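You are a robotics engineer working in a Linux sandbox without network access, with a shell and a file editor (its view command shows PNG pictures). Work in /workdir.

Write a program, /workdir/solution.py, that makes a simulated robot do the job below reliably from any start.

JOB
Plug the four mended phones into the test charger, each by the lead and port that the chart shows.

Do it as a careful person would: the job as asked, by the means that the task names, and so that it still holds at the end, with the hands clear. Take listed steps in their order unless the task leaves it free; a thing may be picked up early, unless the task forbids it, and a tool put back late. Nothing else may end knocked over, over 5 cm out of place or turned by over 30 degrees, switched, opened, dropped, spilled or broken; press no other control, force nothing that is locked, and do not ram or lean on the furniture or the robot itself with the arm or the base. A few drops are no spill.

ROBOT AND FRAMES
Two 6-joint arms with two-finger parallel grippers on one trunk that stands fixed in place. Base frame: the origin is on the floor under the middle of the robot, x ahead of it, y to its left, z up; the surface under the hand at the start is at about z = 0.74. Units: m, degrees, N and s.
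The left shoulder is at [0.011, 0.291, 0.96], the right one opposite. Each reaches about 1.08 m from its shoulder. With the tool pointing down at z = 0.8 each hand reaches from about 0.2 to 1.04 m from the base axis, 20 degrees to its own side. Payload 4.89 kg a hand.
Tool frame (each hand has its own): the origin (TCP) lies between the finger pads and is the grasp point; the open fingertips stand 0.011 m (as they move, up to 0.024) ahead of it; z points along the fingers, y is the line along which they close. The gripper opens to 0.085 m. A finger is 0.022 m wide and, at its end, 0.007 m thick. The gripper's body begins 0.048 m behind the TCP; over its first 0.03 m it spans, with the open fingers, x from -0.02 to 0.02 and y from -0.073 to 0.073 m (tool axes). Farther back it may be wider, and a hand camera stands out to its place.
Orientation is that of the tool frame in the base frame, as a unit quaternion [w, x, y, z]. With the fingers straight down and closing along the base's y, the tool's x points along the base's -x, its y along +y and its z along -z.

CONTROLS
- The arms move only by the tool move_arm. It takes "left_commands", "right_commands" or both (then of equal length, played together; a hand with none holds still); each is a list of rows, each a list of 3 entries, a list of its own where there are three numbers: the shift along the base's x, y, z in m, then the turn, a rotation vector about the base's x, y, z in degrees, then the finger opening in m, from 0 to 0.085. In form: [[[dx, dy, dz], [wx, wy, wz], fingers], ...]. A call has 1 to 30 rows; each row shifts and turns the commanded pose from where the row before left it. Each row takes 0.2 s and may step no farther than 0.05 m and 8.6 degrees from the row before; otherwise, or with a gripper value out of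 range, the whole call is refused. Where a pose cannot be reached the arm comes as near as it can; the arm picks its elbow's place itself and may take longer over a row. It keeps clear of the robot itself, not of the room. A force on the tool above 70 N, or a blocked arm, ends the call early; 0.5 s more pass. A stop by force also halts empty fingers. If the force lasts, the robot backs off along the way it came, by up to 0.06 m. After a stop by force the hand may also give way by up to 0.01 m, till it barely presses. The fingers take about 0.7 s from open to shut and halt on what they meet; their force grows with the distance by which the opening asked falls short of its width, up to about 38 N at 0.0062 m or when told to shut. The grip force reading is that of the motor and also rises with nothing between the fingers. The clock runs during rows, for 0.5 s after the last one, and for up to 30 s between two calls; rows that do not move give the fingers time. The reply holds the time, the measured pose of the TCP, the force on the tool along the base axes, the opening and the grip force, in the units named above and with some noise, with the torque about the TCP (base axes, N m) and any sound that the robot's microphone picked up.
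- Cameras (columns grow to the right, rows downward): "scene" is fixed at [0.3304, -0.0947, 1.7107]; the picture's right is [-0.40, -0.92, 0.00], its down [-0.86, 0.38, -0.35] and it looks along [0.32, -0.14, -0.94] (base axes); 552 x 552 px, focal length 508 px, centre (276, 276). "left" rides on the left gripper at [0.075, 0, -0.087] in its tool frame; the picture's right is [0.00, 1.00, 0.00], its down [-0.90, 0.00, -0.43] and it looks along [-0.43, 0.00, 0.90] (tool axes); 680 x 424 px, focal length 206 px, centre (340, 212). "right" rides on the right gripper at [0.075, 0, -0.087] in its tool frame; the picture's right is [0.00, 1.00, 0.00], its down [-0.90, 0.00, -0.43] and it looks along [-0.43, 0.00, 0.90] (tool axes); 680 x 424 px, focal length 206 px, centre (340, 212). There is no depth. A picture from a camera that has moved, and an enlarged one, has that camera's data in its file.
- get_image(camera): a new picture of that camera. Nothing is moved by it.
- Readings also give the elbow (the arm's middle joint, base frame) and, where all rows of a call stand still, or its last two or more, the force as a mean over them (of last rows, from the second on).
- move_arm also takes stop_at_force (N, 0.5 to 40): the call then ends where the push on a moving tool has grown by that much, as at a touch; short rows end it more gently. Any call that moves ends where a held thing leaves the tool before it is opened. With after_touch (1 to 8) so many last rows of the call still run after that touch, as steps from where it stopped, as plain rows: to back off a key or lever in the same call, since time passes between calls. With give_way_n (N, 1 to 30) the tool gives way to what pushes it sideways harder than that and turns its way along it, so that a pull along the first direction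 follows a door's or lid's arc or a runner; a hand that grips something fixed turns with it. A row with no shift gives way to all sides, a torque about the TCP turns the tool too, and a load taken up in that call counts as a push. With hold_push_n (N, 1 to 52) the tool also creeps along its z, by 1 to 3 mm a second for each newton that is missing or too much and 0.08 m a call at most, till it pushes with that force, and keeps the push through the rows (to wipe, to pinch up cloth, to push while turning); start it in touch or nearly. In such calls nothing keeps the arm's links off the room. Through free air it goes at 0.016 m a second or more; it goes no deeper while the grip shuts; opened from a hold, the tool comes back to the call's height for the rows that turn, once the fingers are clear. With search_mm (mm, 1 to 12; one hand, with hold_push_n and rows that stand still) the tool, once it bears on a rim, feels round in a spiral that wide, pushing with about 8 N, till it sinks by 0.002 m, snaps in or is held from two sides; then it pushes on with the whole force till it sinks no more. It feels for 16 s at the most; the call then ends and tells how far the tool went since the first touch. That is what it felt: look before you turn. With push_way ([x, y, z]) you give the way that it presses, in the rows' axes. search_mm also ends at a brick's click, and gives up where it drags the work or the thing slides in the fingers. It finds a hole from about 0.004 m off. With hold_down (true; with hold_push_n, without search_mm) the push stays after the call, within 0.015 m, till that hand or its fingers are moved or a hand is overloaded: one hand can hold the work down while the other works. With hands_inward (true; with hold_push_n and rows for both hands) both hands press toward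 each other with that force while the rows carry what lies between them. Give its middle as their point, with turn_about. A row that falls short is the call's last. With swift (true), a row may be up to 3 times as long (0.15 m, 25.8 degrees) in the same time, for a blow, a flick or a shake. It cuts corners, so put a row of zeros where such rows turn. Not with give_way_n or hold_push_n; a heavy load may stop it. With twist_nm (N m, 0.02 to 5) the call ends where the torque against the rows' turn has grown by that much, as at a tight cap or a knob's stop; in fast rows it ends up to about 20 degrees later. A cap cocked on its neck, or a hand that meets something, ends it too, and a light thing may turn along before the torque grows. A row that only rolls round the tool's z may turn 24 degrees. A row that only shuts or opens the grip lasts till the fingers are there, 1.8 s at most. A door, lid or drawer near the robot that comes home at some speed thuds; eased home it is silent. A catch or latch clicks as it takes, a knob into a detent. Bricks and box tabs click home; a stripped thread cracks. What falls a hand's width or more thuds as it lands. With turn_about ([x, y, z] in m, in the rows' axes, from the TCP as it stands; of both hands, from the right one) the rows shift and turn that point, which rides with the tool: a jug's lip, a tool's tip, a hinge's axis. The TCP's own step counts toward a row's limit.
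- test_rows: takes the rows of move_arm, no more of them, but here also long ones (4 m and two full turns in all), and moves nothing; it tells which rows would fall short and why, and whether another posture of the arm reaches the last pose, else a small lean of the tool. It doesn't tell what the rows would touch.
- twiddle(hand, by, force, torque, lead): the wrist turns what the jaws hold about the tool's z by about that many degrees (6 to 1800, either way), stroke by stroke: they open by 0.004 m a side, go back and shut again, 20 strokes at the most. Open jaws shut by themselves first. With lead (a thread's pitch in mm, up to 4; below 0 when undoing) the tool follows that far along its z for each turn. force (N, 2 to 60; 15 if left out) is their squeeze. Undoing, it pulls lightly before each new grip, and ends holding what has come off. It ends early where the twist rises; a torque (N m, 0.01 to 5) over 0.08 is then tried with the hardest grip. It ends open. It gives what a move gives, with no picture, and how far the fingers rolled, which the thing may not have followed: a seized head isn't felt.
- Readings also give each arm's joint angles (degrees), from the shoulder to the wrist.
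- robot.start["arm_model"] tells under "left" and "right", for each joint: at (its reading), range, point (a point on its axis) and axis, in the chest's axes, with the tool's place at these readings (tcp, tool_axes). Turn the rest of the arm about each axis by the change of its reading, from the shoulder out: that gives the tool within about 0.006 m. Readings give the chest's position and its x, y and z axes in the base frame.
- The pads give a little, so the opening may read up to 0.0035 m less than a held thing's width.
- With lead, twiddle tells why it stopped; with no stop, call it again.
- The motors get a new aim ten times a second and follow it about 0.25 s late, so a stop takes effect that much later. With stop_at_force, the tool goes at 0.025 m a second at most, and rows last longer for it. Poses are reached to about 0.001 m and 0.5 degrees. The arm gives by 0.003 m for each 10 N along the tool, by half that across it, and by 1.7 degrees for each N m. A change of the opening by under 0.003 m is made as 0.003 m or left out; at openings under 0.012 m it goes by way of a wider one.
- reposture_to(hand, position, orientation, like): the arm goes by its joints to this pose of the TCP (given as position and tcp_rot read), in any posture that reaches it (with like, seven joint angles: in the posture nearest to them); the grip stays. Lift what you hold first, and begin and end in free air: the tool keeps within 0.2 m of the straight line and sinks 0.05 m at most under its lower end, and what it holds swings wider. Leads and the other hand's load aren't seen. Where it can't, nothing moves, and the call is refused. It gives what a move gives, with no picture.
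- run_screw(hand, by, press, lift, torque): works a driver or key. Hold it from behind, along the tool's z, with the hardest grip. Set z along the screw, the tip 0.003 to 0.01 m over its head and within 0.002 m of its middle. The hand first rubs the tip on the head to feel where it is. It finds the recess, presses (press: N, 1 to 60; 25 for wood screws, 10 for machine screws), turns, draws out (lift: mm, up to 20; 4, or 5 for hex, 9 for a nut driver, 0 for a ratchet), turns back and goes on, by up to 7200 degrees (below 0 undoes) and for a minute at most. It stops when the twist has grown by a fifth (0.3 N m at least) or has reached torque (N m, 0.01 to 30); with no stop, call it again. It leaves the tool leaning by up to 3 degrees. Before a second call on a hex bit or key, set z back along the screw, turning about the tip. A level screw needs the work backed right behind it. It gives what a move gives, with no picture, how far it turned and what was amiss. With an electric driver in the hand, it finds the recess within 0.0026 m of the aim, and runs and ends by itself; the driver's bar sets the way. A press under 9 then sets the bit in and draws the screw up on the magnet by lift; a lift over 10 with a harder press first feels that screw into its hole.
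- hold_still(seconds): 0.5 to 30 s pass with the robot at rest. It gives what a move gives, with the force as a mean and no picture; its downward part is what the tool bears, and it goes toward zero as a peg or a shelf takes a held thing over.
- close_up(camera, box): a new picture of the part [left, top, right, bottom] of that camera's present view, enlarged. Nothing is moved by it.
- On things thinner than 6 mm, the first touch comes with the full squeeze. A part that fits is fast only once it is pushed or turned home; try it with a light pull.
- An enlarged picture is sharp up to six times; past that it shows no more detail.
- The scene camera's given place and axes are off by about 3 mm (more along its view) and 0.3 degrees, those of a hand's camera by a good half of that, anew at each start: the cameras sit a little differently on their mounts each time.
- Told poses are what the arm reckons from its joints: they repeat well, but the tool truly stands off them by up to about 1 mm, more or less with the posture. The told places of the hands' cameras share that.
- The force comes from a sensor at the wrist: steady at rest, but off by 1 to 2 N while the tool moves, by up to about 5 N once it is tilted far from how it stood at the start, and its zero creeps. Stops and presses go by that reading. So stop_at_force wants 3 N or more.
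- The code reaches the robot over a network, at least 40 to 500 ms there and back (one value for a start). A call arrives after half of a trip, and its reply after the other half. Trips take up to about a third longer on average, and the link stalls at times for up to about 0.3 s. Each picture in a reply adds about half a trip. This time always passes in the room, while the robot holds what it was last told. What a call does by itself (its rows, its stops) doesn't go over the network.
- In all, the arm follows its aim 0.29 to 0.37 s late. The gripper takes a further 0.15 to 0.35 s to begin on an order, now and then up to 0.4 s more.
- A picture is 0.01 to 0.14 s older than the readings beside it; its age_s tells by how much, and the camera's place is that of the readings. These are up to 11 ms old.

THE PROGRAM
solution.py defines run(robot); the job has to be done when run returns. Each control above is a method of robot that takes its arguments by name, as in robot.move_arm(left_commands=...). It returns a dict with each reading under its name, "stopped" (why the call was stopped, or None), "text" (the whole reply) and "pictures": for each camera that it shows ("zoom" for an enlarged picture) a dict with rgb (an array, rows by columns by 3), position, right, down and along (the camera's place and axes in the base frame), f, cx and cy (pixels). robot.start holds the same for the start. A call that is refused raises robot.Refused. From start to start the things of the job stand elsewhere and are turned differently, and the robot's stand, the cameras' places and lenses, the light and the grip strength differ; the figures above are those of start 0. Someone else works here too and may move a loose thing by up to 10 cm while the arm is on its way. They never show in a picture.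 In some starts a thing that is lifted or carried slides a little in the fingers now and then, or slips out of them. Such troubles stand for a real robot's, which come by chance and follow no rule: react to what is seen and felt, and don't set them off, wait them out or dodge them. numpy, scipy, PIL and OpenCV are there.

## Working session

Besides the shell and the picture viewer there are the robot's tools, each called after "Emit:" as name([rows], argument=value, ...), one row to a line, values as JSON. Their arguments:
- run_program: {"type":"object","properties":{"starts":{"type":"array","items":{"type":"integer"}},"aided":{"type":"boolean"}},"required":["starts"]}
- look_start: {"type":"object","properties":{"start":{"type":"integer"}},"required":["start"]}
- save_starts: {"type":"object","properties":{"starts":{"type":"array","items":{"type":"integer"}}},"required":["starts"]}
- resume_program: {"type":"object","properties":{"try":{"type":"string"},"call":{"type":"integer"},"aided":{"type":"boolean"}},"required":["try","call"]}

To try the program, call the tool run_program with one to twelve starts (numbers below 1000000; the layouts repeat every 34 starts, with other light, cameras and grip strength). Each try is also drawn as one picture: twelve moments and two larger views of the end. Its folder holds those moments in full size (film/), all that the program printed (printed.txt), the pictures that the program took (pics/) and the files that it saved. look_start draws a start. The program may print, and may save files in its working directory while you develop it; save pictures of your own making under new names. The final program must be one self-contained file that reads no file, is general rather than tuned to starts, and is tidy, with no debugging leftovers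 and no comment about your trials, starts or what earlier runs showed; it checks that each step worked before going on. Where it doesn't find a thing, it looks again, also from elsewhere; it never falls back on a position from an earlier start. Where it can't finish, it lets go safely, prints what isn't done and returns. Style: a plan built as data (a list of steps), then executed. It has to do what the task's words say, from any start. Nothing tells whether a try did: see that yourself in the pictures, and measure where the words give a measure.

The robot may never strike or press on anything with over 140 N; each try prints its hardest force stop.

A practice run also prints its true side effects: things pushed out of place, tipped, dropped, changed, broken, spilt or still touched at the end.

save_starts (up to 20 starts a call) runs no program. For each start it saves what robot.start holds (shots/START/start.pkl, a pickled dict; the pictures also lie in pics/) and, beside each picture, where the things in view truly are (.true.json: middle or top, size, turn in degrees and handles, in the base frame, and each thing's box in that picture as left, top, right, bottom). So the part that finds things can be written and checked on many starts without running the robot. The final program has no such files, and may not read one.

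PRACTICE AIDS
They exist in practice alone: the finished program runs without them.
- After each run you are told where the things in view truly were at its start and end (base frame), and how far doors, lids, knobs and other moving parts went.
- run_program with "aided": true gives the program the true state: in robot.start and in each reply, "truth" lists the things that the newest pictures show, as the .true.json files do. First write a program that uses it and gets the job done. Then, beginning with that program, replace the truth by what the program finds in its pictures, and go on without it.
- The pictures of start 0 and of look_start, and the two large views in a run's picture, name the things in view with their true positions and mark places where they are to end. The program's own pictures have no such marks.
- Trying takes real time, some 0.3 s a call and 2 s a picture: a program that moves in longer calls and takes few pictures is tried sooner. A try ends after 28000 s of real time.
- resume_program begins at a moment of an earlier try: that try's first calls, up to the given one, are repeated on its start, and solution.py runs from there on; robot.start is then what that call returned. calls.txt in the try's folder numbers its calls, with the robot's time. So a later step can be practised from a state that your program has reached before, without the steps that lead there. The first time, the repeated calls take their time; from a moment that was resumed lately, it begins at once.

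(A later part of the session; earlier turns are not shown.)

```bash
cd /workdir && diff -r tmp/src_037 src; cat tmp/resume.py | head -80; cat tmp/res_gen.py | head -80
```

```text
diff -r tmp/src_037/a_head.py src/a_head.py
53c53
< # Places beside a socket's middle from which to sweep a cord off it.
---
> # Places about a port's middle, each a quarter turn from the last, between which to sweep cords off it.
diff -r tmp/src_037/g_job.py src/g_job.py
572,574c572,574
<     def lower_to(self, socket, hold, height):
<         """Lower the plug gently till its tip is so high over a socket's mouth; tell whether the way was free."""
<         return not self.hand.feel(Z * (self.depth(socket, hold) + height), 4, 0.006)
---
>     def goes_in(self, socket, hold):
>         """Push, and harder once the tip is in the mouth; tell whether the plug is home."""
>         return self.push(socket, hold, 20) or (self.depth(socket, hold) > 0.0014 and self.push(socket, hold, 34))
577,589c577,591
<         """Push a cord that lies across a socket aside with the plug's tip, starting from a free side."""
<         over = (socket.plug_pose(0.007) @ hold.inverse()).p
<         for side in SWEEPS @ socket.pose.R.T:
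<             self.hand.nudge(Z * (over - self.hand.pose.p))
<             self.hand.nudge(over + side - self.hand.pose.p)
<             if self.lower_to(socket, hold, 0.001):
<                 note("  sweep", side, round(1000 * self.depth(socket, hold), 1)); snap(self, "before")  #dbg
<                 self.hand.feel(-2 * side, 5, 0.015)
<                 for share in (1, 0.5):
<                     self.hand.nudge(share * (over - self.hand.pose.p) * [1, 1, 0])
<                 note("  swept", (1000 * socket.plug_pose(0).local((self.hand.pose @ hold).p)).round(1)); snap(self, "after")  #dbg
<                 return
<         raise Trouble("something lies on the socket")
---
>         """Push cords off a port with the plug's tip: come down beside it where nothing lies, then cross it twice."""
>         middle, sides = (socket.plug_pose(0.001) @ hold.inverse()).p, SWEEPS @ socket.pose.R.T
>         for first, side in enumerate(sides):
>             self.hand.nudge(Z * (middle + 0.006 * Z - self.hand.pose.p))
>             self.hand.nudge(middle + side + 0.006 * Z - self.hand.pose.p)
>             if not self.hand.feel(Z * (middle - self.hand.pose.p), 4, 0.006):
>                 break
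>         note("  sweep", side, round(1000 * self.depth(socket, hold), 1)); snap(self, "before")  #dbg
>         across = sides[first - 1]
>         for place in (-side, 0, across, -across, 0):
>             self.hand.feel(middle + place - self.hand.pose.p, 6, 0.02)
>             note("   leg", (1000 * socket.plug_pose(0).local((self.hand.pose @ hold).p)).round(1), bool(self.hand.reading["stopped"]))  #dbg
>         for share in (1, 0.5):
>             self.hand.nudge(share * (middle - self.hand.pose.p))
>         note("  swept", (1000 * socket.plug_pose(0).local((self.hand.pose @ hold).p)).round(1)); snap(self, "after")  #dbg
592c594
<         """Try the socket's middle, then places about it, till the plug goes in."""
---
>         """Try the socket's middle, then places about it, till the plug goes in; a port is swept after a miss."""
597,598c599,601
<             if not self.lower_to(socket, hold, 0.0007):
<                 note("  blocked", round(1000 * self.depth(socket, hold), 1))  #dbg
---
>             if socket.shape is WIDE:
>                 if self.goes_in(socket, hold):
>                     return
603c606
<                 if self.push(socket, hold, 20) or (self.depth(socket, hold) > 0.0014 and self.push(socket, hold, 34)):
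---
>                 if self.goes_in(socket, hold):

def run(robot):
    import re, os
    name, upto = open('/workdir/tmp/resume_from.txt').read().split() if False else RESUME
    log = LOG
    start = dict(pickle.loads(START)); start.update({k: v for k, v in robot.start.items() if k != 'pictures'})
    first = dict(pickle.loads(START))
    robot = watched(robot); robot.start = first
    job = Job(robot)
    for arm in (job.hand, job.watcher): arm.reading = start; arm.opening = min(arm.width, 0.085)
    array = np.array
    c, yaw, phones, mount = eval(re.search(r"fixture (\(array.*?\]\)\))", log, re.S).group(1))
    job.charger = Pose(c, turn(Z, yaw)); job.phones = dict(zip(("white", "pink", "black", "green"), phones))
    job.workplace = Workplace(job.charger, phones); job.hand.calibration.mount = mount
    job.hand.calibration.gains = colour_gains(job.overview(), job.charger)
    job.watcher.calibration.gains = colour_gains(job.watcher.picture(), job.charger)
    job.find_fixture = lambda: None
    job.find_chart = lambda: [(1, 'yellow', 'pink'), (2, 'blue', 'white'), (3, 'orange', 'green'), (4, 'red', 'black')]
    plan = job.make_plan()
    vec = lambda t: np.array([float(x) for x in t.split()]) / 1000
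    for step in plan:
        s = step.socket
        s.shifts["left"] = sum(vec(t) for t in re.findall(r"\[(.*?)\]", re.search(f"sight left {s.name}(.*)", log).group(1)))
        s.shifts["right"] = sum([vec(t) for t in re.findall(r"\[(.*?)\]", re.search(f"sight right {s.name}(.*)", log).group(1))], np.zeros(3))
        step.tries = 1
    job.review(plan)
    for step in plan: step.tries = int(step.done)
    job.sight_sockets = lambda sockets: None
    job.carry_out([s for s in plan if s.lead in upto.split(',') or s.done])
    note("END", [str(s) for s in plan if not s.done])

def run(robot):
    import re, os
    name, upto = open('/workdir/tmp/resume_from.txt').read().split() if False else RESUME
    log = LOG
    start = dict(pickle.loads(START)); start.update({k: v for k, v in robot.start.items() if k != 'pictures'})
    first = dict(pickle.loads(START))
    robot = watched(robot); robot.start = first
    job = Job(robot)
    for arm in (job.hand, job.watcher): arm.reading = start; arm.opening = min(arm.width, 0.085)
    array = np.array
    c, yaw, phones, mount = eval(re.search(r"fixture (\(array.*?\]\)\))", log, re.S).group(1))
    job.charger = Pose(c, turn(Z, yaw)); job.phones = dict(zip(("white", "pink", "black", "green"), phones))
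    job.workplace = Workplace(job.charger, phones); job.hand.calibration.mount = mount
    job.hand.calibration.gains = colour_gains(job.overview(), job.charger)
    job.watcher.calibration.gains = colour_gains(job.watcher.picture(), job.charger)
    job.find_fixture = lambda: None
    job.find_chart = lambda: [(1, 'yellow', 'pink'), (2, 'blue', 'white'), (3, 'orange', 'green'), (4, 'red', 'black')]
    plan = job.make_plan()
    vec = lambda t: np.array([float(x) for x in t.split()]) / 1000
    for step in plan:
        s = step.socket
        s.shifts["left"] = sum(vec(t) for t in re.findall(r"\[(.*?)\]", re.search(f"sight left {s.name}(.*)", log).group(1)))
        s.shifts["right"] = sum([vec(t) for t in re.findall(r"\[(.*?)\]", re.search(f"sight right {s.name}(.*)", log).group(1))], np.zeros(3))
        step.tries = 1
    job.review(plan)
    for step in plan: step.tries = int(step.done)
    job.sight_sockets = lambda sockets: None
    job.carry_out([s for s in plan if s.lead in upto.split(',') or s.done])
    note("END", [str(s) for s in plan if not s.done])

import zlib
RESUME=('015_start31', 'red')
LOG="charger [ 0.8228 -0.1646  0.776 ]\nfixture (array([ 0.8265, -0.1645,  0.7765]), np.float64(-0.02628618534149529), array([[ 0.9036, -0.0416,  0.8865],\n       [ 0.9035, -0.1236,  0.8865],\n       [ 0.9034, -0.2056,  0.8865],\n       [ 0.9033, -0.2875,  0.8865]]), array([-0.4247,  2.1638,  0.1468, -0.151 ,  0.053 , -0.0177]))\nchart [(1, 'yellow', 'pink'), (2, 'blue', 'white'), (3, 'orange', 'green'), (4, 'red', 'black')]\nsight left the green phone [ 0.0086 -0.6105  1.3637] [-0.14   -0.0072  0.043 ]\nsight left the black phone [ 0.0086 -0.6105  1.3637] [-0.0499 -0.0004  0.0084]\nsight left the pink phone [ 0.0086 -0.6105  1.3637] [ 0.0499 -0.0028 -0.0018]\nsight left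 the white phone [ 0.0086 -0.6105  1.3637] [ 0.1255 -0.0326  0.028 ]\nsight left port 4 [ 0.5498 -0.8313  0.9265] [ 0.2451 -0.1048  0.1089]\nsight left port 3 [ 0.5498 -0.8313  0.9265] [-0.0124 -0.0001  0.0028]\nsight left port 2 [ 0.5498 -0.8313  0.9265] [ 0.0119  0.0144 -0.02  ]\nsight left port 1 [ 0.5498 -0.8313  0.9265] [ 0.0059 -0.0333  0.0332]\nsight right the green phone [-0.0629  0.2591 -0.1425]\nsight right the black phone [-0.0903  0.0128 -0.2067]\nsight right the pink phone [-0.1457  0.177  -0.3273]\nsight right the white phone [-0.0844  0.3272 -0.1903]\nsight right port 4 [-0.0058  0.1206 -0.0084]\nsight right port 3 [-0.1695  0.1712 -0.2639]\nsight right port 2 [-0.1424  0.2692 -0.2218]\nsight right port 1 [-0.1134  0.2033 -0.1786]\n"
START=zlib.decompress(b'x\x9c\xed\xd5{\x90\xddU}\x00\xf0\xbc\x16B\x9aTDJ\x87\x181L\x0blI\xb2\xd9\xbb\x9b,\x1by\xfcn\xc9\x94\x1f\xe6%\x84\n\x9a\x10\x97}\xfc\xb2\xf7f6{7\xbbw\xf3\x12\xc6X&\xa6\x91\x8b\xad\xe5\x17(v\x06\x9d\t\n\xd1\x0c\x8eRmD\xe5n\x05\x8a\xa5"%\t`\x00\xa7$t\xa4\x96 \tNh\xb5P\xfb\xdb\xfb\xd8\'\x01\xf9\xc7\xe9\x1f\x9f\xcf\xec\xdc\x9c\xdf9\xdf\xf3\xfa\x9es&\xdb\xa6\xecz\xe5\xd4\t%7\xc5\xb5\x85S\xfb\xf2\xb9\x9e\x9e\xa8#^Q\x98\x92\x8f6\xe7\xe3\x8f}m\xd2\x84\t\xf9\xec\xfa\xe8C\xb3\xeb\xeb\xea\xa7uEk\xf3-=\xb9\xbel>\x9b\xeb\xfe\xd0\xec\xd5\xf5uM\xa9\x8b.\x9a\x9b\xb4\xa5\x9a\x166\x0c\xfe\xbbhQs\xf3\x9ar\\\xbe\xbd\xa7\xa57\x97/\x85\xd5\xcf\x9d=/\xf9\xadO\xcd\x9d\x9d\x1a\xfe\xa8\x04n\xea\xcd\xf6\xe5[\xd6\xe6z\xdb\xa3jp\xf5\xa7\x12\xb1>\xb7>\xea\xce\x9f\xa4qS\xb6#\x9f)\xad\xafyac\xb9\xaa\xb37\xdbS\x1dph\xdd\xebr\xd9\xee\xfc\xec\xd6\xee\xce\xae\xa8/\x19*\x95\xaa[\x94\xac\xe6\xa2\xba\xc6\xca\x88\x8bRu\xc9\x16R\xf5\xcduMsg7/*\xb56\x0c\xcd\x12u\xb5\xe56\x95V\x90jn(m\xb5\xb1\xf9\xa2\xc1\xdd465%\x1b\xe9\xcdvf\xc6\xa4fa\xe3\xc2\xd2F\x17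,\xa8l{\xc1E\xd5\xb81\xa9)\xfd\xa4\x86vU\x8ey\xdb\xac\x94CN\x96\x96\xca\x00\xa3\xf2R\xae\x1b\x9d\x98T\xa5vLf\xe6\xa5\x9a\xeb\x9a\x93\xa57\x0e\xa5&U_JS\xaa~A]\xb2\x95E\xe5\xf3\x1c\x8c\xaa\xce5\x9c\x9d\xfa\xc6E\xe5]\xd77\x95v\xdd\xd8\xdc\xb8h\xcd\xb4\xf6L\xd4\x97\x9f="=\xa5\x0b0\x98\x97\xa1Brw\x9a\xaa\x81\xad\x9bK\x0bY\x9d\x1a\xb5\xaf\xb9\x95\x8d\xa6\xc6VTk\xd7\xac\x89\x93{\x9b\xdc\xd68\x9cPQ\x981\xea\xce\xc6k\xe2\xda0x\xf1\xe1\x86\xc7\xae\xbbgG\x18<r\xde\x15\xd3\xbe\xb2\xac>\x0c^}}\xce\xba\x97\x9e\xea\x8c\n\xd3G^\xddRtu\xa4\xb0xU\xdb\xf2\xfd\xc7\xf7\xbc\x11\x06\xc7\xc6\xd4D\x85\xd3\xc7^\xe4\xd1]\xc7\x15\xa2\xc2\xef\x8d\xb8\xd8\xef\x18<\xe2\xa2\xc7a\xf0\xad\xa7\x9b?\xf3\xf1%\'\n\xef\x19s\xd7G\xec\xfa\xbd\xe3n|i\x8e\xf4\x05?\x1a\xf4x\x98N-+\x17\x86&K_[mZ}\xfe\xdaAI\xcd\x96;\x13_\x08\xd3\xb5\xa3\xd7Q:\xecr&\x1f]\xf9\xe77|\xb5\xe3\xa10\xf8\xc9\xc3\x7f\xf7\xe5\x17\xaf\xf9\xef08\xf1\xdc-{7L\xbf?*\xfc\xfe\xe8\'Q\x8e?|\xce\xbe\xab_\xde\xfe\xc1\xb0\xf8\xfc\x85w\xd6?8\xe3\x95$\x97\x037\x9f\xd1}\xc7\xadQa\xc6\xa8\xa7q\x92\x94\x0c\xa5~87\xef\x1d\xf7\\\xde1\x9d\xd3G>\x9fw>\xa9\x11\xcfiD\xf6O\x1f\xfb\xa2\x92\xb6\xef\xdcY\xcaX\xe1\x8c\xf1\xef\xaa4\xcd@C%\xc9\x03\xd3\xd6\x96\x93<\x9c\xffU\x07\x1a\x07%\x85S\xaa\xf9\xdfVn\xaa\xf6\x1aZ\xca\x88\x03\xd8\xfd_?>t\xd6\x8e9a\xf1\xd0\x9b\x9f}\xf6;\'V\x85\xc1\xeb\x7f\x9c\xbf\xe6s\xbf\\\x9e\x1c\xc0\xe8GW\x8a/\xcel:\xf2\xf2\xac\xc5\xf3\x86\x0b\xc1/\x06O\xe4\x9c}\xc9\xe1\x0e\xbf\xbd\xc1\xd8\xd2\xf0c\xd3=\x9c\x96QY\x1b\x7f,o\x7f|QT\x98\xda\x93m\xcf\xf7\xf7&s\r\xfe\xc7S\xd3\xd7\x1euG\xa5\xe2\xd417f\xa0\xb4\xd2\xb0\xf8\xf0\xaf\xf7\x1e\xfa\x8f\xcb.\x0f\x83\xffy\xfc\xae\x9b\xff\xfd\xbc\xafG\x85\x9aR6\xcaa\x7fQ\xf3\xbd\x89\xbb\xbb\xe7\x87\xc5\xf1\x17dJGnSe\xf7\xaf\xae;\xeb\x9c\x8fl\xbc!,~\xfa\xc9\x15\x17?\xbe\xf0\xde\xb0\xf8\xc3\xd2\xe6W&\x83\xb5v\xe5\xba;\xcb\x83U*\xc3`\xf5\xb3W\x9f\xfd\xe3S[\x06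;\xbe\xf4\xd4\xda\'.\x8f\n\x13\xd7\xc6az\xdb\xc2\xf21Oj\xdf\x9c|mH\x97&J\xbe\xb6\x8c\xf8\xaai\xed\x8cZ\xfa\x92;q\xcf\xb4K{v?3\xad0\xb9\xb7\xb3-.\x9c\xd5\xdd\xbf\xbegK]K{\xae7\xaa[\xdf\xdf\x95\xcf\xb6\xf6\xf6\xb6n\x89\x0b\xd3[z\xa3\xf6\\w_\xbe\xb7\xbf=\x1f\xdf\x16\x17jJ\x91q\xe1\xd4\xee\x8er\xc8m\xf1\xd2\t\xdb\xe3\xc5\x13\xdb\xe2\x1d\xf1\xca\xb8v\xe9\xc4\xe5\xb5\x93\x92\xbf\xa5\x93w\xc4\x99K\n5\x1d\xf9-=\xd1`\xc7I\xfd\xa9x\xe7_\x96c&\x17&\xde\x18\xafX\xb1b\xc9o\x12\xa5\x9f\xa5\x13\xf2q\xdb\xce\xcb\x07^\x9b1\x01\x00\x00\x00\x00\x00\x00\x00\x00\x00\x00\x00\x00\x00\x00\x00\x00\x00\x00\x00\x00\x00\x00\x00\x00\x00\x00\x00\x00\x00\x00\x00\x00\x00\x00\x00\x00\x00\x00\x00\x00\x00\x00\x00\x00\x00\x00\x00\x00\x00\x00\x00\x00\x00\x00\x00\x00\x00\x00\x00\x00\x00\x00\x00\x00\x00\x00\x00\x00\x00\x00\x00\x00\x00\x00\x00\x00\x00\x00\x00\x00\x00\x00\x00\x00\x00\x00\x00\x00\x00\x00\x00\x00\x00\x00\x00\x00\x00\x00\x00\x00\x00\x00\x00\x00\x00\x00\x00\x00\x00\x00\x00\x00\x00\x00\x00\x00\x00\x00\x00\x00\x00\x00\x00\x00\x00\x00\x00\x00\x00\x00\x00\x00\x00\x00\x00\x00\x00\x00\x00\x00\x00\x00\x00\x00\x00\x00\x00\x00\x00\x00\x00\x00\x00\x00\x00\x00\x00\x00\x00\x00\x00\x00\x00\x00\x00\x00\x00\x00\x00\x00\x00\x00\x00\x00\x00\x00\x00\x00\x00\x00\x00\x00\x00\x00\x00\x00\x00\x00\x00\x00\x00\x00\x00\x00\x00\x00\x00\x00\x00\x00\x00\x00\x00\x00\x00\x00\x00\x00\x00\x00\x00\x00\x00\x00\x00\x00\x00\x00\x00\x00\x00\x00\x00\x00\x00\x00\x00\x00\x00\x00\x00\x00\x00\x00\x00\x00\x00\x00\x00\x00\x00\x00\x00\x00\x00\x00\x00\x00\x00\x00\x00\x00\x00\x00\x00\x00\x00\x00\x00\x00\x00\x00\x00\x00\x00\x00\x00\x00\x00\x00\x00\x00\x00\x00\x00\x00\x00\x00\x00\x00\x00\x00\x00\x00\x00\x00\x00\x00\x00\x00\x00\x00\x00\x00\x00\x00\x00\x00\x00\x00\x00\x00\x00\x00\x00\x00\x00\x00\x00\x00\x00\x00\x00\x00\x00\x00\x00\x00\x00\x00\x00\x00\x00\x00\x00\x00\x00\x00\x00\x00\x00\x00\x00\x00\x00\x00\x00\x00\x00\x00\x00\x00\x00\x00\x00\x00\x00\x00\x00\x00\x00\x00\x00\x00\x00\x00\x00\x00\x00\x00\x00\x00\x00\x00\x00\x00\x00\x00\x00\x00\x00\x00\x00\x00\x00\x00\x00\x00\x00\x00\x00\x00\x00\x00\x00\x00\x00\x00\x00\x00\x00\x00\x00\x00\x00\x00\x00\x00\x00\x00\x00\x00\x00\x00\x00\x00\x00\x00\x00\x00\x00\x00\x00\x00\x00\x00\x00\x00\x00\x00\x00\x00\x00\x00\x00\x00\x00\x00\x00\x00\x00\x00\x00\x00\x00\x00\x00\x00\x00\x00\x00\x00\x00\x00\x00\x00\x00\x00\x00\x00\x00\x00\x00\x00\x00\x00\x00\x00\x00\x00\x00\x00\x00\x00\x00\x00\x00\x00\x00\x00\x00\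x00\x00\x00\x00\x00\x00\x00\x00\x00\x00\x00\x00\x00\x00\x00\x00\x00\x00\x00\x00\x00\x00\x00\x00\x00\x00\x00\x00\x00\x00\x00\x00\x00\x00\x00\x00\x00\x00\x00\x00\x00\x00\x00\x00\x00\x00\x00\x00\x00\x00\x00\x00\x00\x00\x00\x00\x00\x00\x00\x00\x00\x00\x00\x00\x00\x00\x00\x00\x00\x00\x00\x00\x00\x00\x00\x00\x00\x00\x00\x00\x00\x00\x00\x00\x00\x00\x00\x00\x00\x00\x00\x00\x00\x00\x00\x00\x00\x00\x00\x00\x00\x00\x00\x00\x00\x00\x00\x00\x00\x00\x00\x00\x00\x00\x00\x00\x00\x00\x00\x00\x00\x00\x00\x00\x00\x00\x00\x00\x00\x00\x00\x00\x00\x00\x00\x00\x00\x00\x00\x00\x00\x00\x00\x00\x00\x00\x00\x00\x00\x00\x00\x00\x00\x00\x00\x00\x00\x00\x00\x00\x00\x00\x00\x00\x00\x00\x00\x00\x00\x00\x00\x00\x00\x00\x00\x00\x00\x00\x00\x00\x00\x00\x00\x00\x00\x00\x00\x00\x00\x00\x00\x00\x00\x00\x00\x00\x00\x00\x00\x00\x00\x00\x00\x00\x00\x00\x00\x00\x00\x00\x00\x00\x00\x00\x00\x00\x00\x00\x00\x00\x00\x00\x00\x00\x00\x00\x00\x00\x00\x00\x00\x00\x00\x00\x00\x00\x00\x00\x00\x00\x00\x00\x00\x00\x00\x00\x00\x00\x00\x00\x00\x00\x00\x00\x00\x00\x00\x00\x00\x00\x00\x00\x00\x00\x00\x00\x00\x00\x00\x00\x00\x00\x00\x00\x00\x00\x00\x00\x00\x00\x00\x00\x00\x00\x00\x00\x00\x00\x00\x00\x00\x00\x00\x00\x00\x00\x00\x00\x00\x00\x00\x00\x00\x00\x00\x00\x00\x00\x00\x00\x00\x00\x00\x00\x00\x00\x00\x00\x00\x00\x00\x00\x00\x00\x00\x00\x00\x00\x00\x00\x00\x00\x00\x00\x00\x00\x00\x00\x00\x00\x00\x00\x00\x00\x00\x00\x00\x00\x00\x00\x00\x00\x00\x00\x00\x00\x00\x00\x00\x00\x00\x00\x00\x00\x00\x00\x00\x00\x00\x00\x00\x00\x00\x00\x00\x00\x00\x00\x00\x00\x00\x00\x00\x00\x00\x00\x00\x00\x00\x00\x00\x00\x00\x00\x00\x00\x00\x00\x00\x00\x00\x00\x00\x00\x00\x00\x00\x00\x00\x00\x00\x00\x00\x00\x18o\xd7)\x13\xcb\x858\x1f\xb7\xf5\x17jz\xb3\x9d\x99||S\\[\x98\xda\x93\xeb\xcb\xe6\xb3\xb9\xeexM\\\x1b\x06?\xed\xd9\xfd\xcc\xb4K7\x84\xc5\xe7\xe7^r\xd7\xd1\xe27\xc2\xe0\xb5\x0b\xbe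;\xff\xe8\xb5OG\xd5N\xa5\xb0t\xdb\xf2\xfd\xc7\xf7\xbc\x11\x06\xc7\xca\xc3\x86\xc1\x92\xa6#/\xcfZ</*L\xe9\xc8m\xaa\x0cv\xf4\xc8\xd9\xd1\x9c\x03\x0f\x85\xc5+\x8e\x9dr\xeb\xbe\x07\x1e\r\x83\xe7n\xd9\xbba\xfa7oO\x06k\xed\xcauw\x96\xc3*\x95\xc3\xa3\x16+\x1d\xa3\xcc\x820\x9d\x1d(\xcdP\x98\xd4\xbe9\x0e\xd3\xfd\xe9\xea\xd7\x96\xe4k\xdd\xb6\xf2WMkg\xd4\xd2\x17\x87\xc1W\xbf\xf8\xe0\xc6\x1f\xfe\xfd\xa2Ls\xe6\xe2\xcceK\'l\x8f3\xe9\x1d\xf1\xca\xb8v\xe9\xc4\xe5\xf7&\x7f\x93\x96N\xde\x11g\xae\xdcy\xf9@\xc3\x8c\xdf\xed\x01\x00\x00\x00\x00\x00\x00\x00\x00\x00\x00\x00\x00\x00\x00\x00\x00\x00\x00\x00\x00\x00\x00\x00\x00\x00\x00\x00\x00\x00\x00\x00\x00\x00\x00\x00\x00\x00\x00\x00\x00\x00\x00\x00\x00\x00\x00\x00\x00\x00\x00\x00\x00\x00\x00\x00\x00\x00\x00\x00\x00\x00\x00\x00\x00\x00\x00\x00\x00\x00\x00\x00\x00\x00\x00\x00\x00\x00\x00\x00\x00\x00\x00\x00\x00\x00\x00\x00\x00\x00\x00\x00\x00\x00\x00\x00\x00\x00\x00\x00\x00\x00\x00\x00\x00\x00\x00\x00\x00\x00\x00\x00\x00\x00\x00\x00\x00\x00\x00\x00\x00\x00\x00\x00\x00\x00\x00\x00\x00\x00\x00\x00\x00\x00\x00\x00\x00\x00\x00\x00\x00\x00\x00\x00\x00\x00\x00\x00\x00\x00\x00\x00\x00\x00\x00\x00\x00\x00\x00\x00\x00\x00\x00\x00\x00\x00\x00\x00\x00\x00\x00\x00\x00\x00\x00\x00\x00\x00\x00\x00\x00\x00\x00\x00\x00\x00\x00\x00\x00\x00\x00\x00\x00\x00\x00\x00\x00\x00\x00\x00\x00\x00\x00\x00\x00\x00\x00\x00\x00\x00\x00\x00\x00\x00\x00\x00\x00\x00\x00\x00\x00\x00\x00\x00\x00\x00\x00\x00\x00\x00\x00\x00\x00\x00\x00\x00\x00\x00\x00\x00\x00\x00\x00\x00\x00\x00\x00\x00\x00\x00\x00\x00\x00\x00\x00\x00\x00\x00\x00\x00\x00\x00\x00\x00\x00\x00\x00\x00\x00\x00\x00\x00\x00\x00\x00\x00\x00\x00\x00\x00\x00\x00\x00\x00\x00\x00\x00\x00\x00\x00\x00\x00\x00\x00\x00\x00\x00\x00\x00\x00\x00\x00\x00\x00\x00\x00\x00\x00\x00\x00\x00\x00\x00\x00\x00\x00\x00\x00\x00\x00\x00\x00\x00\x00\x00\x00\x00\x00\x00\x00\x00\x00\x00\x00\x00\x00\x00\x00\x00\x00\x00\x00\x00\x00\x00\x00\x00\x00\x00\x00\x00\x00\x00\x00\x00\x00\x00\x00\x00\x00\x00\x00\x00\x00\x00\x00\x00\x00\x00\x00\x00\x00\x00\x00\x00\x00\x00\x00\x00\x00\x00\x00\x00\x00\x00\x00\x00\x00\x00\x00\x00\x00\x00\x00\x00\x00\x00\x00\x00\x00\x00\x00\x00\x00\x00\x00\x00\x00\x00\x00\x00\x00\x00\x00\x00\x00\x00\x00\x00\x00\x00\x00\x00\x00\x00\x00\x00\x00\x00\x00\x00\x00\x00\x00\x00\x00\x00\x00\x00\x00\x00\x00\x00\x00\x00\x00\x00\x00\x00\x00\x00\x00\x00\x00\x00\x00\x00\x00\x00\x00\x00\x00\x00\x00\x00\x00\x00\x00\x00\x00\x00\x00\x00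\x00\x00\x00\x00\x00\x00\x00\x00\x00\x00\x00\x00\x00\x00\x00\x00\x00\x00\x00\x00\x00\x00\x00\x00\x00\x00\x00\x00\x00\x00\x00\x00\x00\x00\x00\x00\x00\x00\x00\x00\x00\x00\x00\x00\x00\x00\x00\x00\x00\x00\x00\x00\x00\x00\x00\x00\x00\x00\x00\x00\x00\x00\x00\x00\x00\x00\x00\x00\x00\x00\x00\x00\x00\x00\x00\x00\x00\x00\x00\x00\x00\x00\x00\x00\x00\x00\x00\x00\x00\x00\x00\x00\x00\x00\x00\x00\x00\x00\x00\x00\x00\x00\x00\x00\x00\x00\x00\x00\x00\x00\x00\x00\x00\x00\x00\x00\x00\x00\x00\x00\x00\x00\x00\x00\x00\x00\x00\x00\x00\x00\x00\x00\x00\x00\x00\x00\x00\x00\x00\x00\x00\x00\x00\x00\x00\x00\x00\x00\x00\x00\x00\x00\x00\x00\x00\x00\x00\x00\x00\x00\x00\x00\x00\x00\x00\x00\x00\x00\x00\x00\x00\x00\x00\x00\x00\x00\x00\x00\x00\x00\x00\x00\x00\x00\x00\x00\x00\x00\x00\x00\x00\x00\x00\x00\x00\x00\x00\x00\x00\x00\x00\x00\x00\x00\x00\x00\x00\x00\x00\x00\x00\x00\x00\x00\x00\x00\x00\x00\x00\x00\x00\x00\x00\x00\x00\x00\x00\x00\x00\x00\x00\x00\x00\x00\x00\x00\x00\x00\x00\x00\x00\x00\x00\x00\x00\x00\x00\x00\x00\x00\x00\x00\x00\x00\x00\x00\x00\x00\x00\x00\x00\x00\x00\x00\x00\x00\x00\x00\x00\x00\x00\x00\x00\x00\x00\x00\x00\x00\x00\x00\x00\x00\x00\x00\x00\x00\x00\x00\x00\x00\x00\x00\x00\x00\x00\x00\x00\x00\x00\x00\x00\x00\x00\x00\x00\x00\x00\x00\x00\x00\x00\x00\x00\x00\x00\x00\x00\x00\x00\x00\x00\x00\x00\x00\x00\x00\x00\x00\x00\x00\x00\x00\x00\x00\x00\x00\x00\x00\x00\x00\x00\x00\x00\x00\x00\x00\x00\x00\x00\x00\x00\x00\x00\x00\x00\x00\x00\x00\x00\x00\x00\x00\x00\x00\x00\x00\xfc\x16v\xd5L,\x17\xe2|\xdc\xd6_\x98\xd2\x15\xad\xcd\xc77\xc5\xb5\x85\xa9=\xb9\xbel>\x9b\xeb\x8e\xd7\xc4\xb5apx\xf5u\x97}\xadik\x18<2\x7f\xe6\x17\x1f\xdc\xf8\xcfap\xfc\x13\x0b\x83\x1b_\xf9|T\xa8\xe9\xcdvf\xf2\xa5\xb0b\xbam\xf9\xfe\xe3{\xde\x08\x83c\xe5Q\xc3\xe2\xf2\x9b\x8aW~\xea_\xfe&*L\xe9\xc8m\xaa\x0cv\xf4\xc8\xd9\xd1\x9c\x03\x0f\x85A\xa51\x0c\x9e\xbbe\xef\x86\xe9\xdf\xbc=\x19\xac\xb5+\xd7\xddY\x0e\xabT\x86\xc5\xc5{.\xac\xffhCkX\xact\x8c2\x0b\xc2tv\xa04CaR\xfb\xe68L\xf7\xa7\xab_[\x92\xafu\xdb\xca_5\xad\x9dQK_\x1c\x06wo=\x1c\xdew\xe6\'3\xcd\x99\x8b3\x97-\x9d\xb0=\xce\xa4w\xc4+\xe3\xda\xa5\x13\x97\xdf\x9b\xfcMZ:yG\x9c\xb9r\xe7\xe5\x03\r3~\xb7\xf9\x07\x00\x00\x00\x00\x00\x00\x00\x00\x00\x00\x00\x00\x00\x00\x00\x00\x00\x00\x00\x00\x00\x00\x00\x00\x00\x00\x00\x00\x00\x00\x00\x00\x00\x00\x00\x00\x00\x00\x00\x00\x00\x00\x00\x00\x00\x00\x00\x00\x00\x00\x00\x00\x00\x00\x00\x00\x00\x00\x00\x00\x00\x00\x00\x00\x00\x00\x00\x00\x00\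x00\x00\x00\x00\x00\x00\x00\x00\x00\x00\x00\x00\x00\x00\x00\x00\x00\x00\x00\x00\x00\x00\x00\x00\x00\x00\x00\x00\x00\x00\x00\x00\x00\x00\x00\x00\x00\x00\x00\x00\x00\x00\x00\x00\x00\x00\x00\x00\x00\x00\x00\x00\x00\x00\x00\x00\x00\x00\x00\x00\x00\x00\x00\x00\x00\x00\x00\x00\x00\x00\x00\x00\x00\x00\x00\x00\x00\x00\x00\x00\x00\x00\x00\x00\x00\x00\x00\x00\x00\x00\x00\x00\x00\x00\x00\x00\x00\x00\x00\x00\x00\x00\x00\x00\x00\x00\x00\x00\x00\x00\x00\x00\x00\x00\x00\x00\x00\x00\x00\x00\x00\x00\x00\x00\x00\x00\x00\x00\x00\x00\x00\x00\x00\x00\x00\x00\x00\x00\x00\x00\x00\x00\x00\x00\x00\x00\x00\x00\x00\x00\x00\x00\x00\x00\x00\x00\x00\x00\x00\x00\x00\x00\x00\x00\x00\x00\x00\x00\x00\x00\x00\x00\x00\x00\x00\x00\x00\x00\x00\x00\x00\x00\x00\x00\x00\x00\x00\x00\x00\x00\x00\x00\x00\x00\x00\x00\x00\x00\x00\x00\x00\x00\x00\x00\x00\x00\x00\x00\x00\x00\x00\x00\x00\x00\x00\x00\x00\x00\x00\x00\x00\x00\x00\x00\x00\x00\x00\x00\x00\x00\x00\x00\x00\x00\x00\x00\x00\x00\x00\x00\x00\x00\x00\x00\x00\x00\x00\x00\x00\x00\x00\x00\x00\x00\x00\x00\x00\x00\x00\x00\x00\x00\x00\x00\x00\x00\x00\x00\x00\x00\x00\x00\x00\x00\x00\x00\x00\x00\x00\x00\x00\x00\x00\x00\x00\x00\x00\x00\x00\x00\x00\x00\x00\x00\x00\x00\x00\x00\x00\x00\x00\x00\x00\x00\x00\x00\x00\x00\x00\x00\x00\x00\x00\x00\x00\x00\x00\x00\x00\x00\x00\x00\x00\x00\x00\x00\x00\x00\x00\x00\x00\x00\x00\x00\x00\x00\x00\x00\x00\x00\x00\x00\x00\x00\x00\x00\x00\x00\x00\x00\x00\x00\x00\x00\x00\x00\x00\x00\x00\x00\x00\x00\x00\x00\x00\x00\x00\x00\x00\x00\x00\x00\x00\x00\x00\x00\x00\x00\x00\x00\x00\x00\x00\x00\x00\x00\x00\x00\x00\x00\x00\x00\x00\x00\x00\x00\x00\x00\x00\x00\x00\x00\x00\x00\x00\x00\x00\x00\x00\x00\x00\x00\x00\x00\x00\x00\x00\x00\x00\x00\x00\x00\x00\x00\x00\x00\x00\x00\x00\x00\x00\x00\x00\x00\x00\x00\x00\x00\x00\x00\x00\x00\x00\x00\x00\x00\x00\x00\x00\x00\x00\x00\x00\x00\x00\x00\x00\x00\x00\x00\x00\x00\x00\x00\x00\x00\x00\x00\x00\x00\x00\x00\x00\x00\x00\x00\x00\x00\x00\x00\x00\x00\x00\x00\x00\x00\x00\x00\x00\x00\x00\x00\x00\x00\x00\x00\x00\x00\x00\x00\x00\x00\x00\x00\x00\x00\x00\x00\x00\x00\x00\x00\x00\x00\x00\x00\x00\x00\x00\x00\x00\x00\x00\x00\x00\x00\x00\x00\x00\x00\x00\x00\x00\x00\x00\x00\x00\x00\x00\x00\x00\x00\x00\x00\x00\x00\x00\x00\x00\x00\x00\x00\x00\x00\x00\x00\x00\x00\x00\x00\x00\x00\x00\x00\x00\x00\x00\x00\x00\x00\x00\x00\x00\x00\x00\x00\x00\x00\x00\x00\x00\x00\x00\x00\x00\x00\x00\x00\x00\x00\x00\x00\x00\x00\x00\x00\x00\x00\x00\x00\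x00\x00\x00\x00\x00\x00\x00\x00\x00\x00\x00\x00\x00\x00\x00\x00\x00\x00\x00\x00\x00\x00\x00\x00\x00\x00\x00\x00\x00\x00\x00\x00\x00\x00\x00\x00\x00\x00\x00\x00\x00\x00\x00\x00\x00\x00\x00\x00\x00\x00\x00\x00\x00\x00\x00\x00\x00\x00\x00\x00\x00\x00\x00\x00\x00\x00\x00\x00\x00\x00\x00\x00\x00\x00\x00\x00\x00\x00\x00\x00\x00\x00\x00\x00\x00\x00\x00\x00\x00\x00\x00\x00\x00\x00\x00\x00\x00\x00\x00\x00\x00\x00\x00\x00\x00\x00\x00\x00\x00\x00\x00\x00\x00\x00\x00\x00\x00\x00\x00\x00\x00\x00\x00\x00\x00\x00\x00\x00\x00\x00\x00\x00\x00\x00\x00\x00\x00\x00\x00\x00\x00\x00\x00\x00\x00\x00\x00\x00\x00\x00\x00\x00\x00\x00\x00\x00\x00\x00\x00\x00\x00\x00\x00\x00\x00\x00\x00\x00\xf8-\xec\xfa\xd6)\xe5B\x9c\x8f\xdb\xfa\xfb\x0b\xa7\xb5\xf6\xaeoY\x9f\xeb\x88\xba\xe2\x9b\xe2\xda\xcc\r\xc9OaRk>^\x13\xd7\x86\xe9\x0b~4\xe8\xf10\x9d\xba\xfa\xe5\xed\xe7\xec[\x19VG\t\xd3\xd7>q}\xed\x89\x1f\xfcU\x98^}\xde9\xfb\x92\xd6\xa4f\xeb\xa5=\xbb\x9f\x99\x96\xf4\xfa\xd9\xdaAQ\xa1\xa6\xb7\xb5\xbb3\x1a\x1cjp\xb4\x81(]\xe9[)D\xa5\xda\xeb\x06*\xb5\xd7O\x18\xae\x1d\x9a\xa7Z(\xd5\xa6\x87f\xef\xd86b\x84\xab\xb6Uj7\x9c>\xa2\xf6\xadg\x8b^\xa8\xd6\x96\x0bQ\xb2\xca\x9e\\\xb6;_]ep\xdf\xbe\xd2^\xc3\xe0\xd9\xc3\xe1}gn=<z\t\xc1\x97\xe6\xbd0\xe3\xfd\x1b6\x86\xc1\xfe\xd2n/}w\xcd\x8f~\xec\xc8\xd9\xd1\x9c\x83a\xf0\x93\x7f\n\xce<\xa3\xe6{ap\xe8\xf57\xcf\xfdM\xdd\x87\xcb\xcd\x877\x1f|\xf3\x97\xdf\xbe"\x0c\x0e\xfc\xdb\xc5\x1d\xabf\xed\r\x83\'\x7f\xbd\xf8\x7f\xaf\xff\xfc\x93\xe5\xe6\x17v\xd7\\s\xfe\x1f\xfe \x19\xe6\xa9\xb5O\xfc\xe9k\xef\x1b\xd3\xfc\xe2\xc3\r\x8f]w\xcf\x8e0xd\xce\x81\x87Z\xdf\x97N\xe2\xe6L\x9a\xfe\xe1\x07>\x91lrJ\xeb\xe6l_u\x8f\xe3\xb2\x1b\x16\x8f\x8d\\\xe5c\xad7\xbe\xff\xd9\xabg\x86\xc1\xab\x1f\x19\\\xc7\x07Fob|\xef\xd1{|\xfb\xde\xc5js\xf1-\x9b\x87:\r\xc5\x05\x8d{.\xac\xffhCk\xb9yf\xd3\x91\x97g-\x9e\x17\x06\xab\xaa\x85\xea\xca\xa3\xc2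)}]\xd9\x8e\xa8\xb4\xcb\x9deQar\xbe\xbd\'\x1e\x93\x9d\xf3\xae\x98\xf6\x95e\xf5a\xb0\xfb?\xef\xef\xfc\xd2\xafN\x8b\n\xa7\xe5s\xb9\xae\x96\xd6\xcd\xd1P\x86\xaa\xf9\x08\x8bW\xb5-\xdf\x7f|\xcf\x1bC3\x9771T;\x14\xb7jdsu\x95\xd5\xda\xe1\xfcF\xfd\x99\xe5\x83\xeflc\xe966<Y~V\x03\xd3\x06\xdf\xd2\xf5\x7f2\xe2}\xad:\xb8u\xf0\xfe%\x85\xc9\xc95\xea\xb9;y_\x9f*\xbf\xb8j\xaf(\xb3\xf9\xff\xf7\xcb\xca|z\xec\x9b*\xbe\xf5\x9bz`\xe0\xe63\xba\xef\xb85,\xee\xdf\xbe\xe3\xb6\x9f\xde\xf1\xfa\xbbk\xbe\xfb\x83\xe7\xce\xdb\x94\xfa\xeb\xb0x\xe8\xc4\xc7\xef\xff\xd7\x1b\xb7\x87\xc1s\x17|w\xfe\xd1k\x9f.7\x1f\xfa\xdc\xb9\xb7\xaf\xfc\xfe%a\xf1\x85\x97&\x7f\xfd\x1f~~z\x18<\xf5\x9e_\xf5\x86\x7f\xb6\xa8\xdc\xfc\xfc\xdcK\xee:Z\xfcF\xb2\xb4Y{\xa7\xa6\xce\xff\xf9\x98\xe6\xc3\x1f\xf8\xd9\x17\x0e\xce\xbd4,V\xe3\x82\xc7\x93\'\xf8\x8f\xdf\xffr\xb2\xbd\xcf\x9e\xf49\x05\xa3\x9e\xd3\xc1\xdd\xe5\x13\x0c~\xb1\xa4\xf0\x07\xcb\xfe\xb6\xe5\xdd=\xa7\xb7\xef]\xac6\x17\xdf\xba\xb9Z;4Lq\xe4=\x1e~N3\xc7]\xd4\xccm#\xdeQf\xd7I\xb2\xf1\xede\xf3o\xfe\xe4\x92?\x8a2w\x8c}9C\xdb\x195\xe3\xb8\x14\x8d~Xo\xb7\xa0\xfe\xfe\xfe\xba\xff\x03>\xfd\x91\xf2')
```

```bash
cd /workdir && cat src/a_head.py && cat dbg.py | cut -c1-200
```

```text
"""Plug four phones into the test charger, each by the lead and port on the chart.

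The chart gives the plan, a list of steps that each put one plug into one socket: the wide plug
of a lead into the charger, then its slim plug into the phone.  The right hand does the work.
It takes a lying plug with the tool leaning over the cord, so that a turn of the wrist stands the
plug on end above its socket; there both hands' cameras see how the plug sits in the fingers, and
it is pushed home.  After each try the robot looks at all plugs, and what is not seated is redone.
"""
from contextlib import suppress
from dataclasses import dataclass, field, replace
from functools import cached_property
from itertools import permutations, product

import cv2
import numpy as np
from scipy import ndimage
from scipy.optimize import least_squares
from scipy.sparse.csgraph import dijkstra
from scipy.spatial import cKDTree
from scipy.spatial.transform import Rotation
from scipy.special import expit

X, Y, Z = np.eye(3)
TABLE_Z = 0.74

# Least and greatest hue, in degrees, and least saturation of each lead.
LEAD_COLOURS = {"yellow": (36, 68, 0.45), "blue": (205, 238, 0.42), "orange": (13, 36, 0.58), "red": (-6, 13, 0.46)}
# Red, green and blue of each phone, as shares of the white one's.
PHONE_COLOURS = {"white": (1, 1, 1), "pink": (0.95, 0.55, 0.68), "green": (0.25, 0.62, 0.4), "black": (0.2, 0.2, 0.2)}

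# Sizes of the things, in metres.
CHARGER_SIZE = np.array([0.049, 0.188, 0.036])
PORT_PITCH = 0.044
PORT_BEHIND_MIDDLE = 0.003
PHONE_TOP = 0.146
RACK_PITCH = 0.082
PHONE_SIZE = np.array([0.014, 0.068, 0.14])
CORD_RADIUS = 0.0018
FINGER_WIDTH = 0.022
FINGER_REACH = 0.024

# Places of the tool from which to look for the charger.
SEARCH_PLACES = ((0.72, -0.21, 1.06), (0.64, -0.1, 1.1), (0.66, -0.3, 1.1), (0.75, -0.15, 1.12))
# Sets of places from which to look at a lead: ahead of the charger, beside the lead, over the table.
SURVEY_PLACES = (((-0.14, 0.3, 0.3), (-0.3, 0.0, 0.35), (-0.14, -0.26, 0.3)),
                 ((-0.24, 0.26, 0.29), (-0.08, 0.0, 0.35), (-0.24, -0.24, 0.29)),
                 ((-0.08, 0.1, 0.35), (-0.28, 0.12, 0.33), (-0.16, -0.15, 0.35)))
# Places, from the charger, from which to look at the seated plugs.
REVIEW_PLACES = (((-0.2, 0.08, 0.26), (-0.2, -0.08, 0.26)), ((-0.24, 0.0, 0.2), (-0.16, 0.0, 0.34)))
# Places about a socket's middle at which to try a plug.
PROBES = 0.001 * np.array([[(0, 0), (-0.9, 0), (0.9, 0), (-1.8, 0), (1.8, 0)],
                           [(0, 0), (0, 0.9), (0, -0.9), (-2.6, 0), (2.6, 0)]])
# Places about a port's middle, each a quarter turn from the last, between which to sweep cords off it.
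SWEEPS = 0.001 * np.array([(0, 13, 0), (-10, 0, 0), (0, -13, 0), (10, 0, 0)])
# How freely a fit may move a plug (see Pose.nudged): one that lies, and one between the fingers.
LOOSE = np.array([4, 4, 4, 15, 15, 15])
HELD = np.array([2, 1, 0.7, 0.01, 1.5, 0.3])
# Ways to lay a plug over that stands on edge, in degrees: how far to roll it, and its bearing and
# its heading, both from straight in front of its other end.
TIPPINGS = ((-52, 15, 40), (-52, 10, -50), (-52, -15, 35), (52, -20, -50))
MOST_TRIES = 20

# The force at which a carry stops, and how far from its other, seated end a plug may be carried.
SNAG_FORCE = 12
TETHER = 0.245

HOVER = 0.075
TRAVEL_HEIGHT = 0.25
HANGING_HEIGHT = 0.4
INSPECTION_HEIGHT = 0.025
ROW_TIME = 0.2
STILL = (np.zeros(3), np.zeros(3))


@dataclass(frozen=True)
class PlugShape:
    """A plug in its own frame: x toward the tip, y across its width, origin mid-body.

    leans are the angles between the tool and the plug at which it may be held, the best first.
    """
    name: str
    body: tuple
    tip: tuple
    hole: tuple
    rounding: float
    leans: tuple
    sleeve: float = 0.008


WIDE = PlugShape("wide", body=(0.0253, 0.017, 0.009), tip=(0.0095, 0.012, 0.0045), hole=(0.0056, 0.0132),
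                 rounding=0.0012, leans=(60, 52, 44))
SLIM = PlugShape("slim", body=(0.023, 0.013, 0.008), tip=(0.007, 0.0083, 0.0026), hole=(0.0037, 0.0094),
                 rounding=0.0024, leans=(72, 64, 56))


class Trouble(Exception):
    """A step did not work."""


# ---------------------------------------------------------------- geometry

def unit(v):
    return v / np.linalg.norm(v, axis=-1, keepdims=True)


def turn(axis, degrees):
    return Rotation.from_rotvec(np.radians(degrees) * np.asarray(axis, float)).as_matrix()


def turn_between(first, second):
    """The rotation vector, in degrees about the base axes, from one orientation to another."""
    return np.degrees(Rotation.from_matrix(second @ first.T).as_rotvec())


def tool_frame(yaw, lean, roll=0.0):
    """The tool leaning from straight down toward the heading yaw; at roll 0 its camera is below."""
    return turn(Z, yaw) @ turn(Y, -lean) @ np.diag([-1.0, 1.0, -1.0]) @ turn(Z, roll)


def heading_of(v):
    return np.degrees(np.arctan2(v[1], v[0]))


@dataclass
class Pose:
    p: np.ndarray
    R: np.ndarray

    def __matmul__(self, other):
        return Pose(self.p + self.R @ other.p, self.R @ other.R)

    def inverse(self):
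        return Pose(-self.R.T @ self.p, self.R.T)

    def place(self, local):
        return np.asarray(local, float) @ self.R.T + self.p

    def local(self, points):
        return (np.asarray(points, float) - self.p) @ self.R

    def shifted(self, by):
        return Pose(self.p + by, self.R)

    def backed_off(self, distance):
        return self.shifted(-distance * self.R[:, 2])

    def nudged(self, change):
        """Moved by six small numbers in its own frame: millimetres, then degrees."""
        return self @ Pose(np.asarray(change[:3]) / 1000, Rotation.from_rotvec(np.radians(change[3:6])).as_matrix())


def level_frame(place, direction):
    """A frame with its x along a direction and its y level."""
    across = unit(np.cross(Z + 0.001 * X, direction))
    return Pose(place, np.column_stack([direction, across, np.cross(direction, across)]))


@dataclass
class Box:
    pose: Pose
    size: np.ndarray

    def distance(self, points):
        beyond = np.abs(self.pose.local(points)) - self.size / 2
        return np.linalg.norm(np.maximum(beyond, 0), axis=-1) + np.minimum(beyond.max(axis=-1), 0)



# ---- debug helpers
import pickle, time as _time
np.set_printoptions(precision=4, suppress=True, linewidth=200)
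_D = {"n": 0, "truth": {}}
def note(*a):
    with open("log.txt", "a") as f: print(*a, file=f)
def clock(arm): return arm.reading["time"], round(_time.process_time()), _D.get("calls")
def _slim(o):
    if isinstance(o, View):
        return dict(view=True, rgb=np.clip(o.rgb, 0, 255).astype(np.uint8), cam=(o.camera.p, o.camera.R), f=o.f, centre=o.centre,
                    blinds=[(b.pose.p, b.pose.R, b.size) for b in o.blinds])
    if isinstance(o, Pose): return dict(pose=True, p=o.p, R=o.R)
    if isinstance(o, (list, tuple)): return [_slim(x) for x in o]
    return o
def keep(name, obj):
    _D["n"] += 1
    pickle.dump((_slim(obj), dict(_D["truth"])), open(f"k{_D['n']:03d}_{name}.pkl", "wb")); note("  kept", _D["n"], name)
def tell(plug):
    R = plug.pose.R
    s = f"{plug.shape.name} p{plug.pose.p} head {heading_of(R[:,0]):.0f} pitch {np.degrees(np.arcsin(R[2,0])):.0f} roll {plug.roll:.0f}"
    ts = [t for n, t in _D["truth"].items() if n.endswith("plug")]
    if ts:
        t = min(ts, key=lambda t: np.linalg.norm(np.array(t["centre"]) - plug.pose.p))
        c = plug.pose.place([0.001 if plug.shape is WIDE else -0.00075, 0, 0])
        s += f" | {t['name']} err {(1000*(c-t['centre'])).round(1)}"
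    return s
def draw(view, colour, plug, size=300):
    im = np.ascontiguousarray(np.clip(view.rgb, 0, 255).astype(np.uint8)[:, :, ::-1])
    c = view.project(plug.pose.p); h = 0.04 / view.pixel_size(plug.pose.p); k = size / (2 * h)
    M = np.array([[k, 0, size / 2 - k * c[0]], [0, k, size / 2 - k * c[1]]])
    im = cv2.warpAffine(im, M, (size, size), flags=cv2.INTER_CUBIC)
    px = np.stack(np.meshgrid(np.arange(size), np.arange(size)), -1).reshape(-1, 2)
    g = outline_gaps(plug.shape, plug.pose, view, view.rays((px - size / 2) / k + c)).reshape(size, size)
    cs, _ = cv2.findContours((g < 0).astype(np.uint8), cv2.RETR_LIST, cv2.CHAIN_APPROX_NONE)
    cv2.drawContours(im, cs, -1, (0, 255, 0), 1)
    cv2.circle(im, tuple(((view.project(plug.tip) - c) * k + size / 2).astype(int).tolist()), 2, (255, 0, 255), -1)
    return im
def show(name, views, colour, plug):
    _D["n"] += 1
    cv2.imwrite(f"s{_D['n']:03d}_{name}.png", np.hstack([draw(v, colour, plug) for v in views]))
import signal, faulthandler
def _bark(*a): raise RuntimeError("watchdog: computing for too long")
class watched:
    CAP = 3300
    def __init__(s, robot):
        s._r = robot; s.start = robot.start; s.Refused = robot.Refused; s._see(robot.start); _D["calls"] = 0; s._t0 = _time.time(); s._hang = open('hang.txt', 'w')
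        try: signal.signal(signal.SIGVTALRM, _bark); s._sig = True
        except ValueError: s._sig = False
        s._arm()
    def _arm(s):
        if s._sig: signal.setitimer(signal.ITIMER_VIRTUAL, 90)
        faulthandler.dump_traceback_later(900, exit=True, file=s._hang)
    def _see(s, r):
        t = r.get("truth")
        if t:
            for x in (t if isinstance(t, list) else t["things"]): _D["truth"][x["name"]] = x
        return r
    def __getattr__(s, n):
        def call(**k):
            _D["calls"] += 1
            if _time.time() - s._t0 > s.CAP: raise RuntimeError("watchdog: real time is up")
            s._arm()
            return s._see(getattr(s._r, n)(**k))
        return call

def snap(job, name):
    _D["n"] += 1
    p = job.hand.pose.p
    v = job.watcher.close_up(p + [0.015, 0, -0.02], 0.05)
    cv2.imwrite(f"w{_D['n']:03d}_{name}.jpg", np.clip(v.rgb, 0, 255).astype(np.uint8)[:, :, ::-1])
FLIPS = []
```

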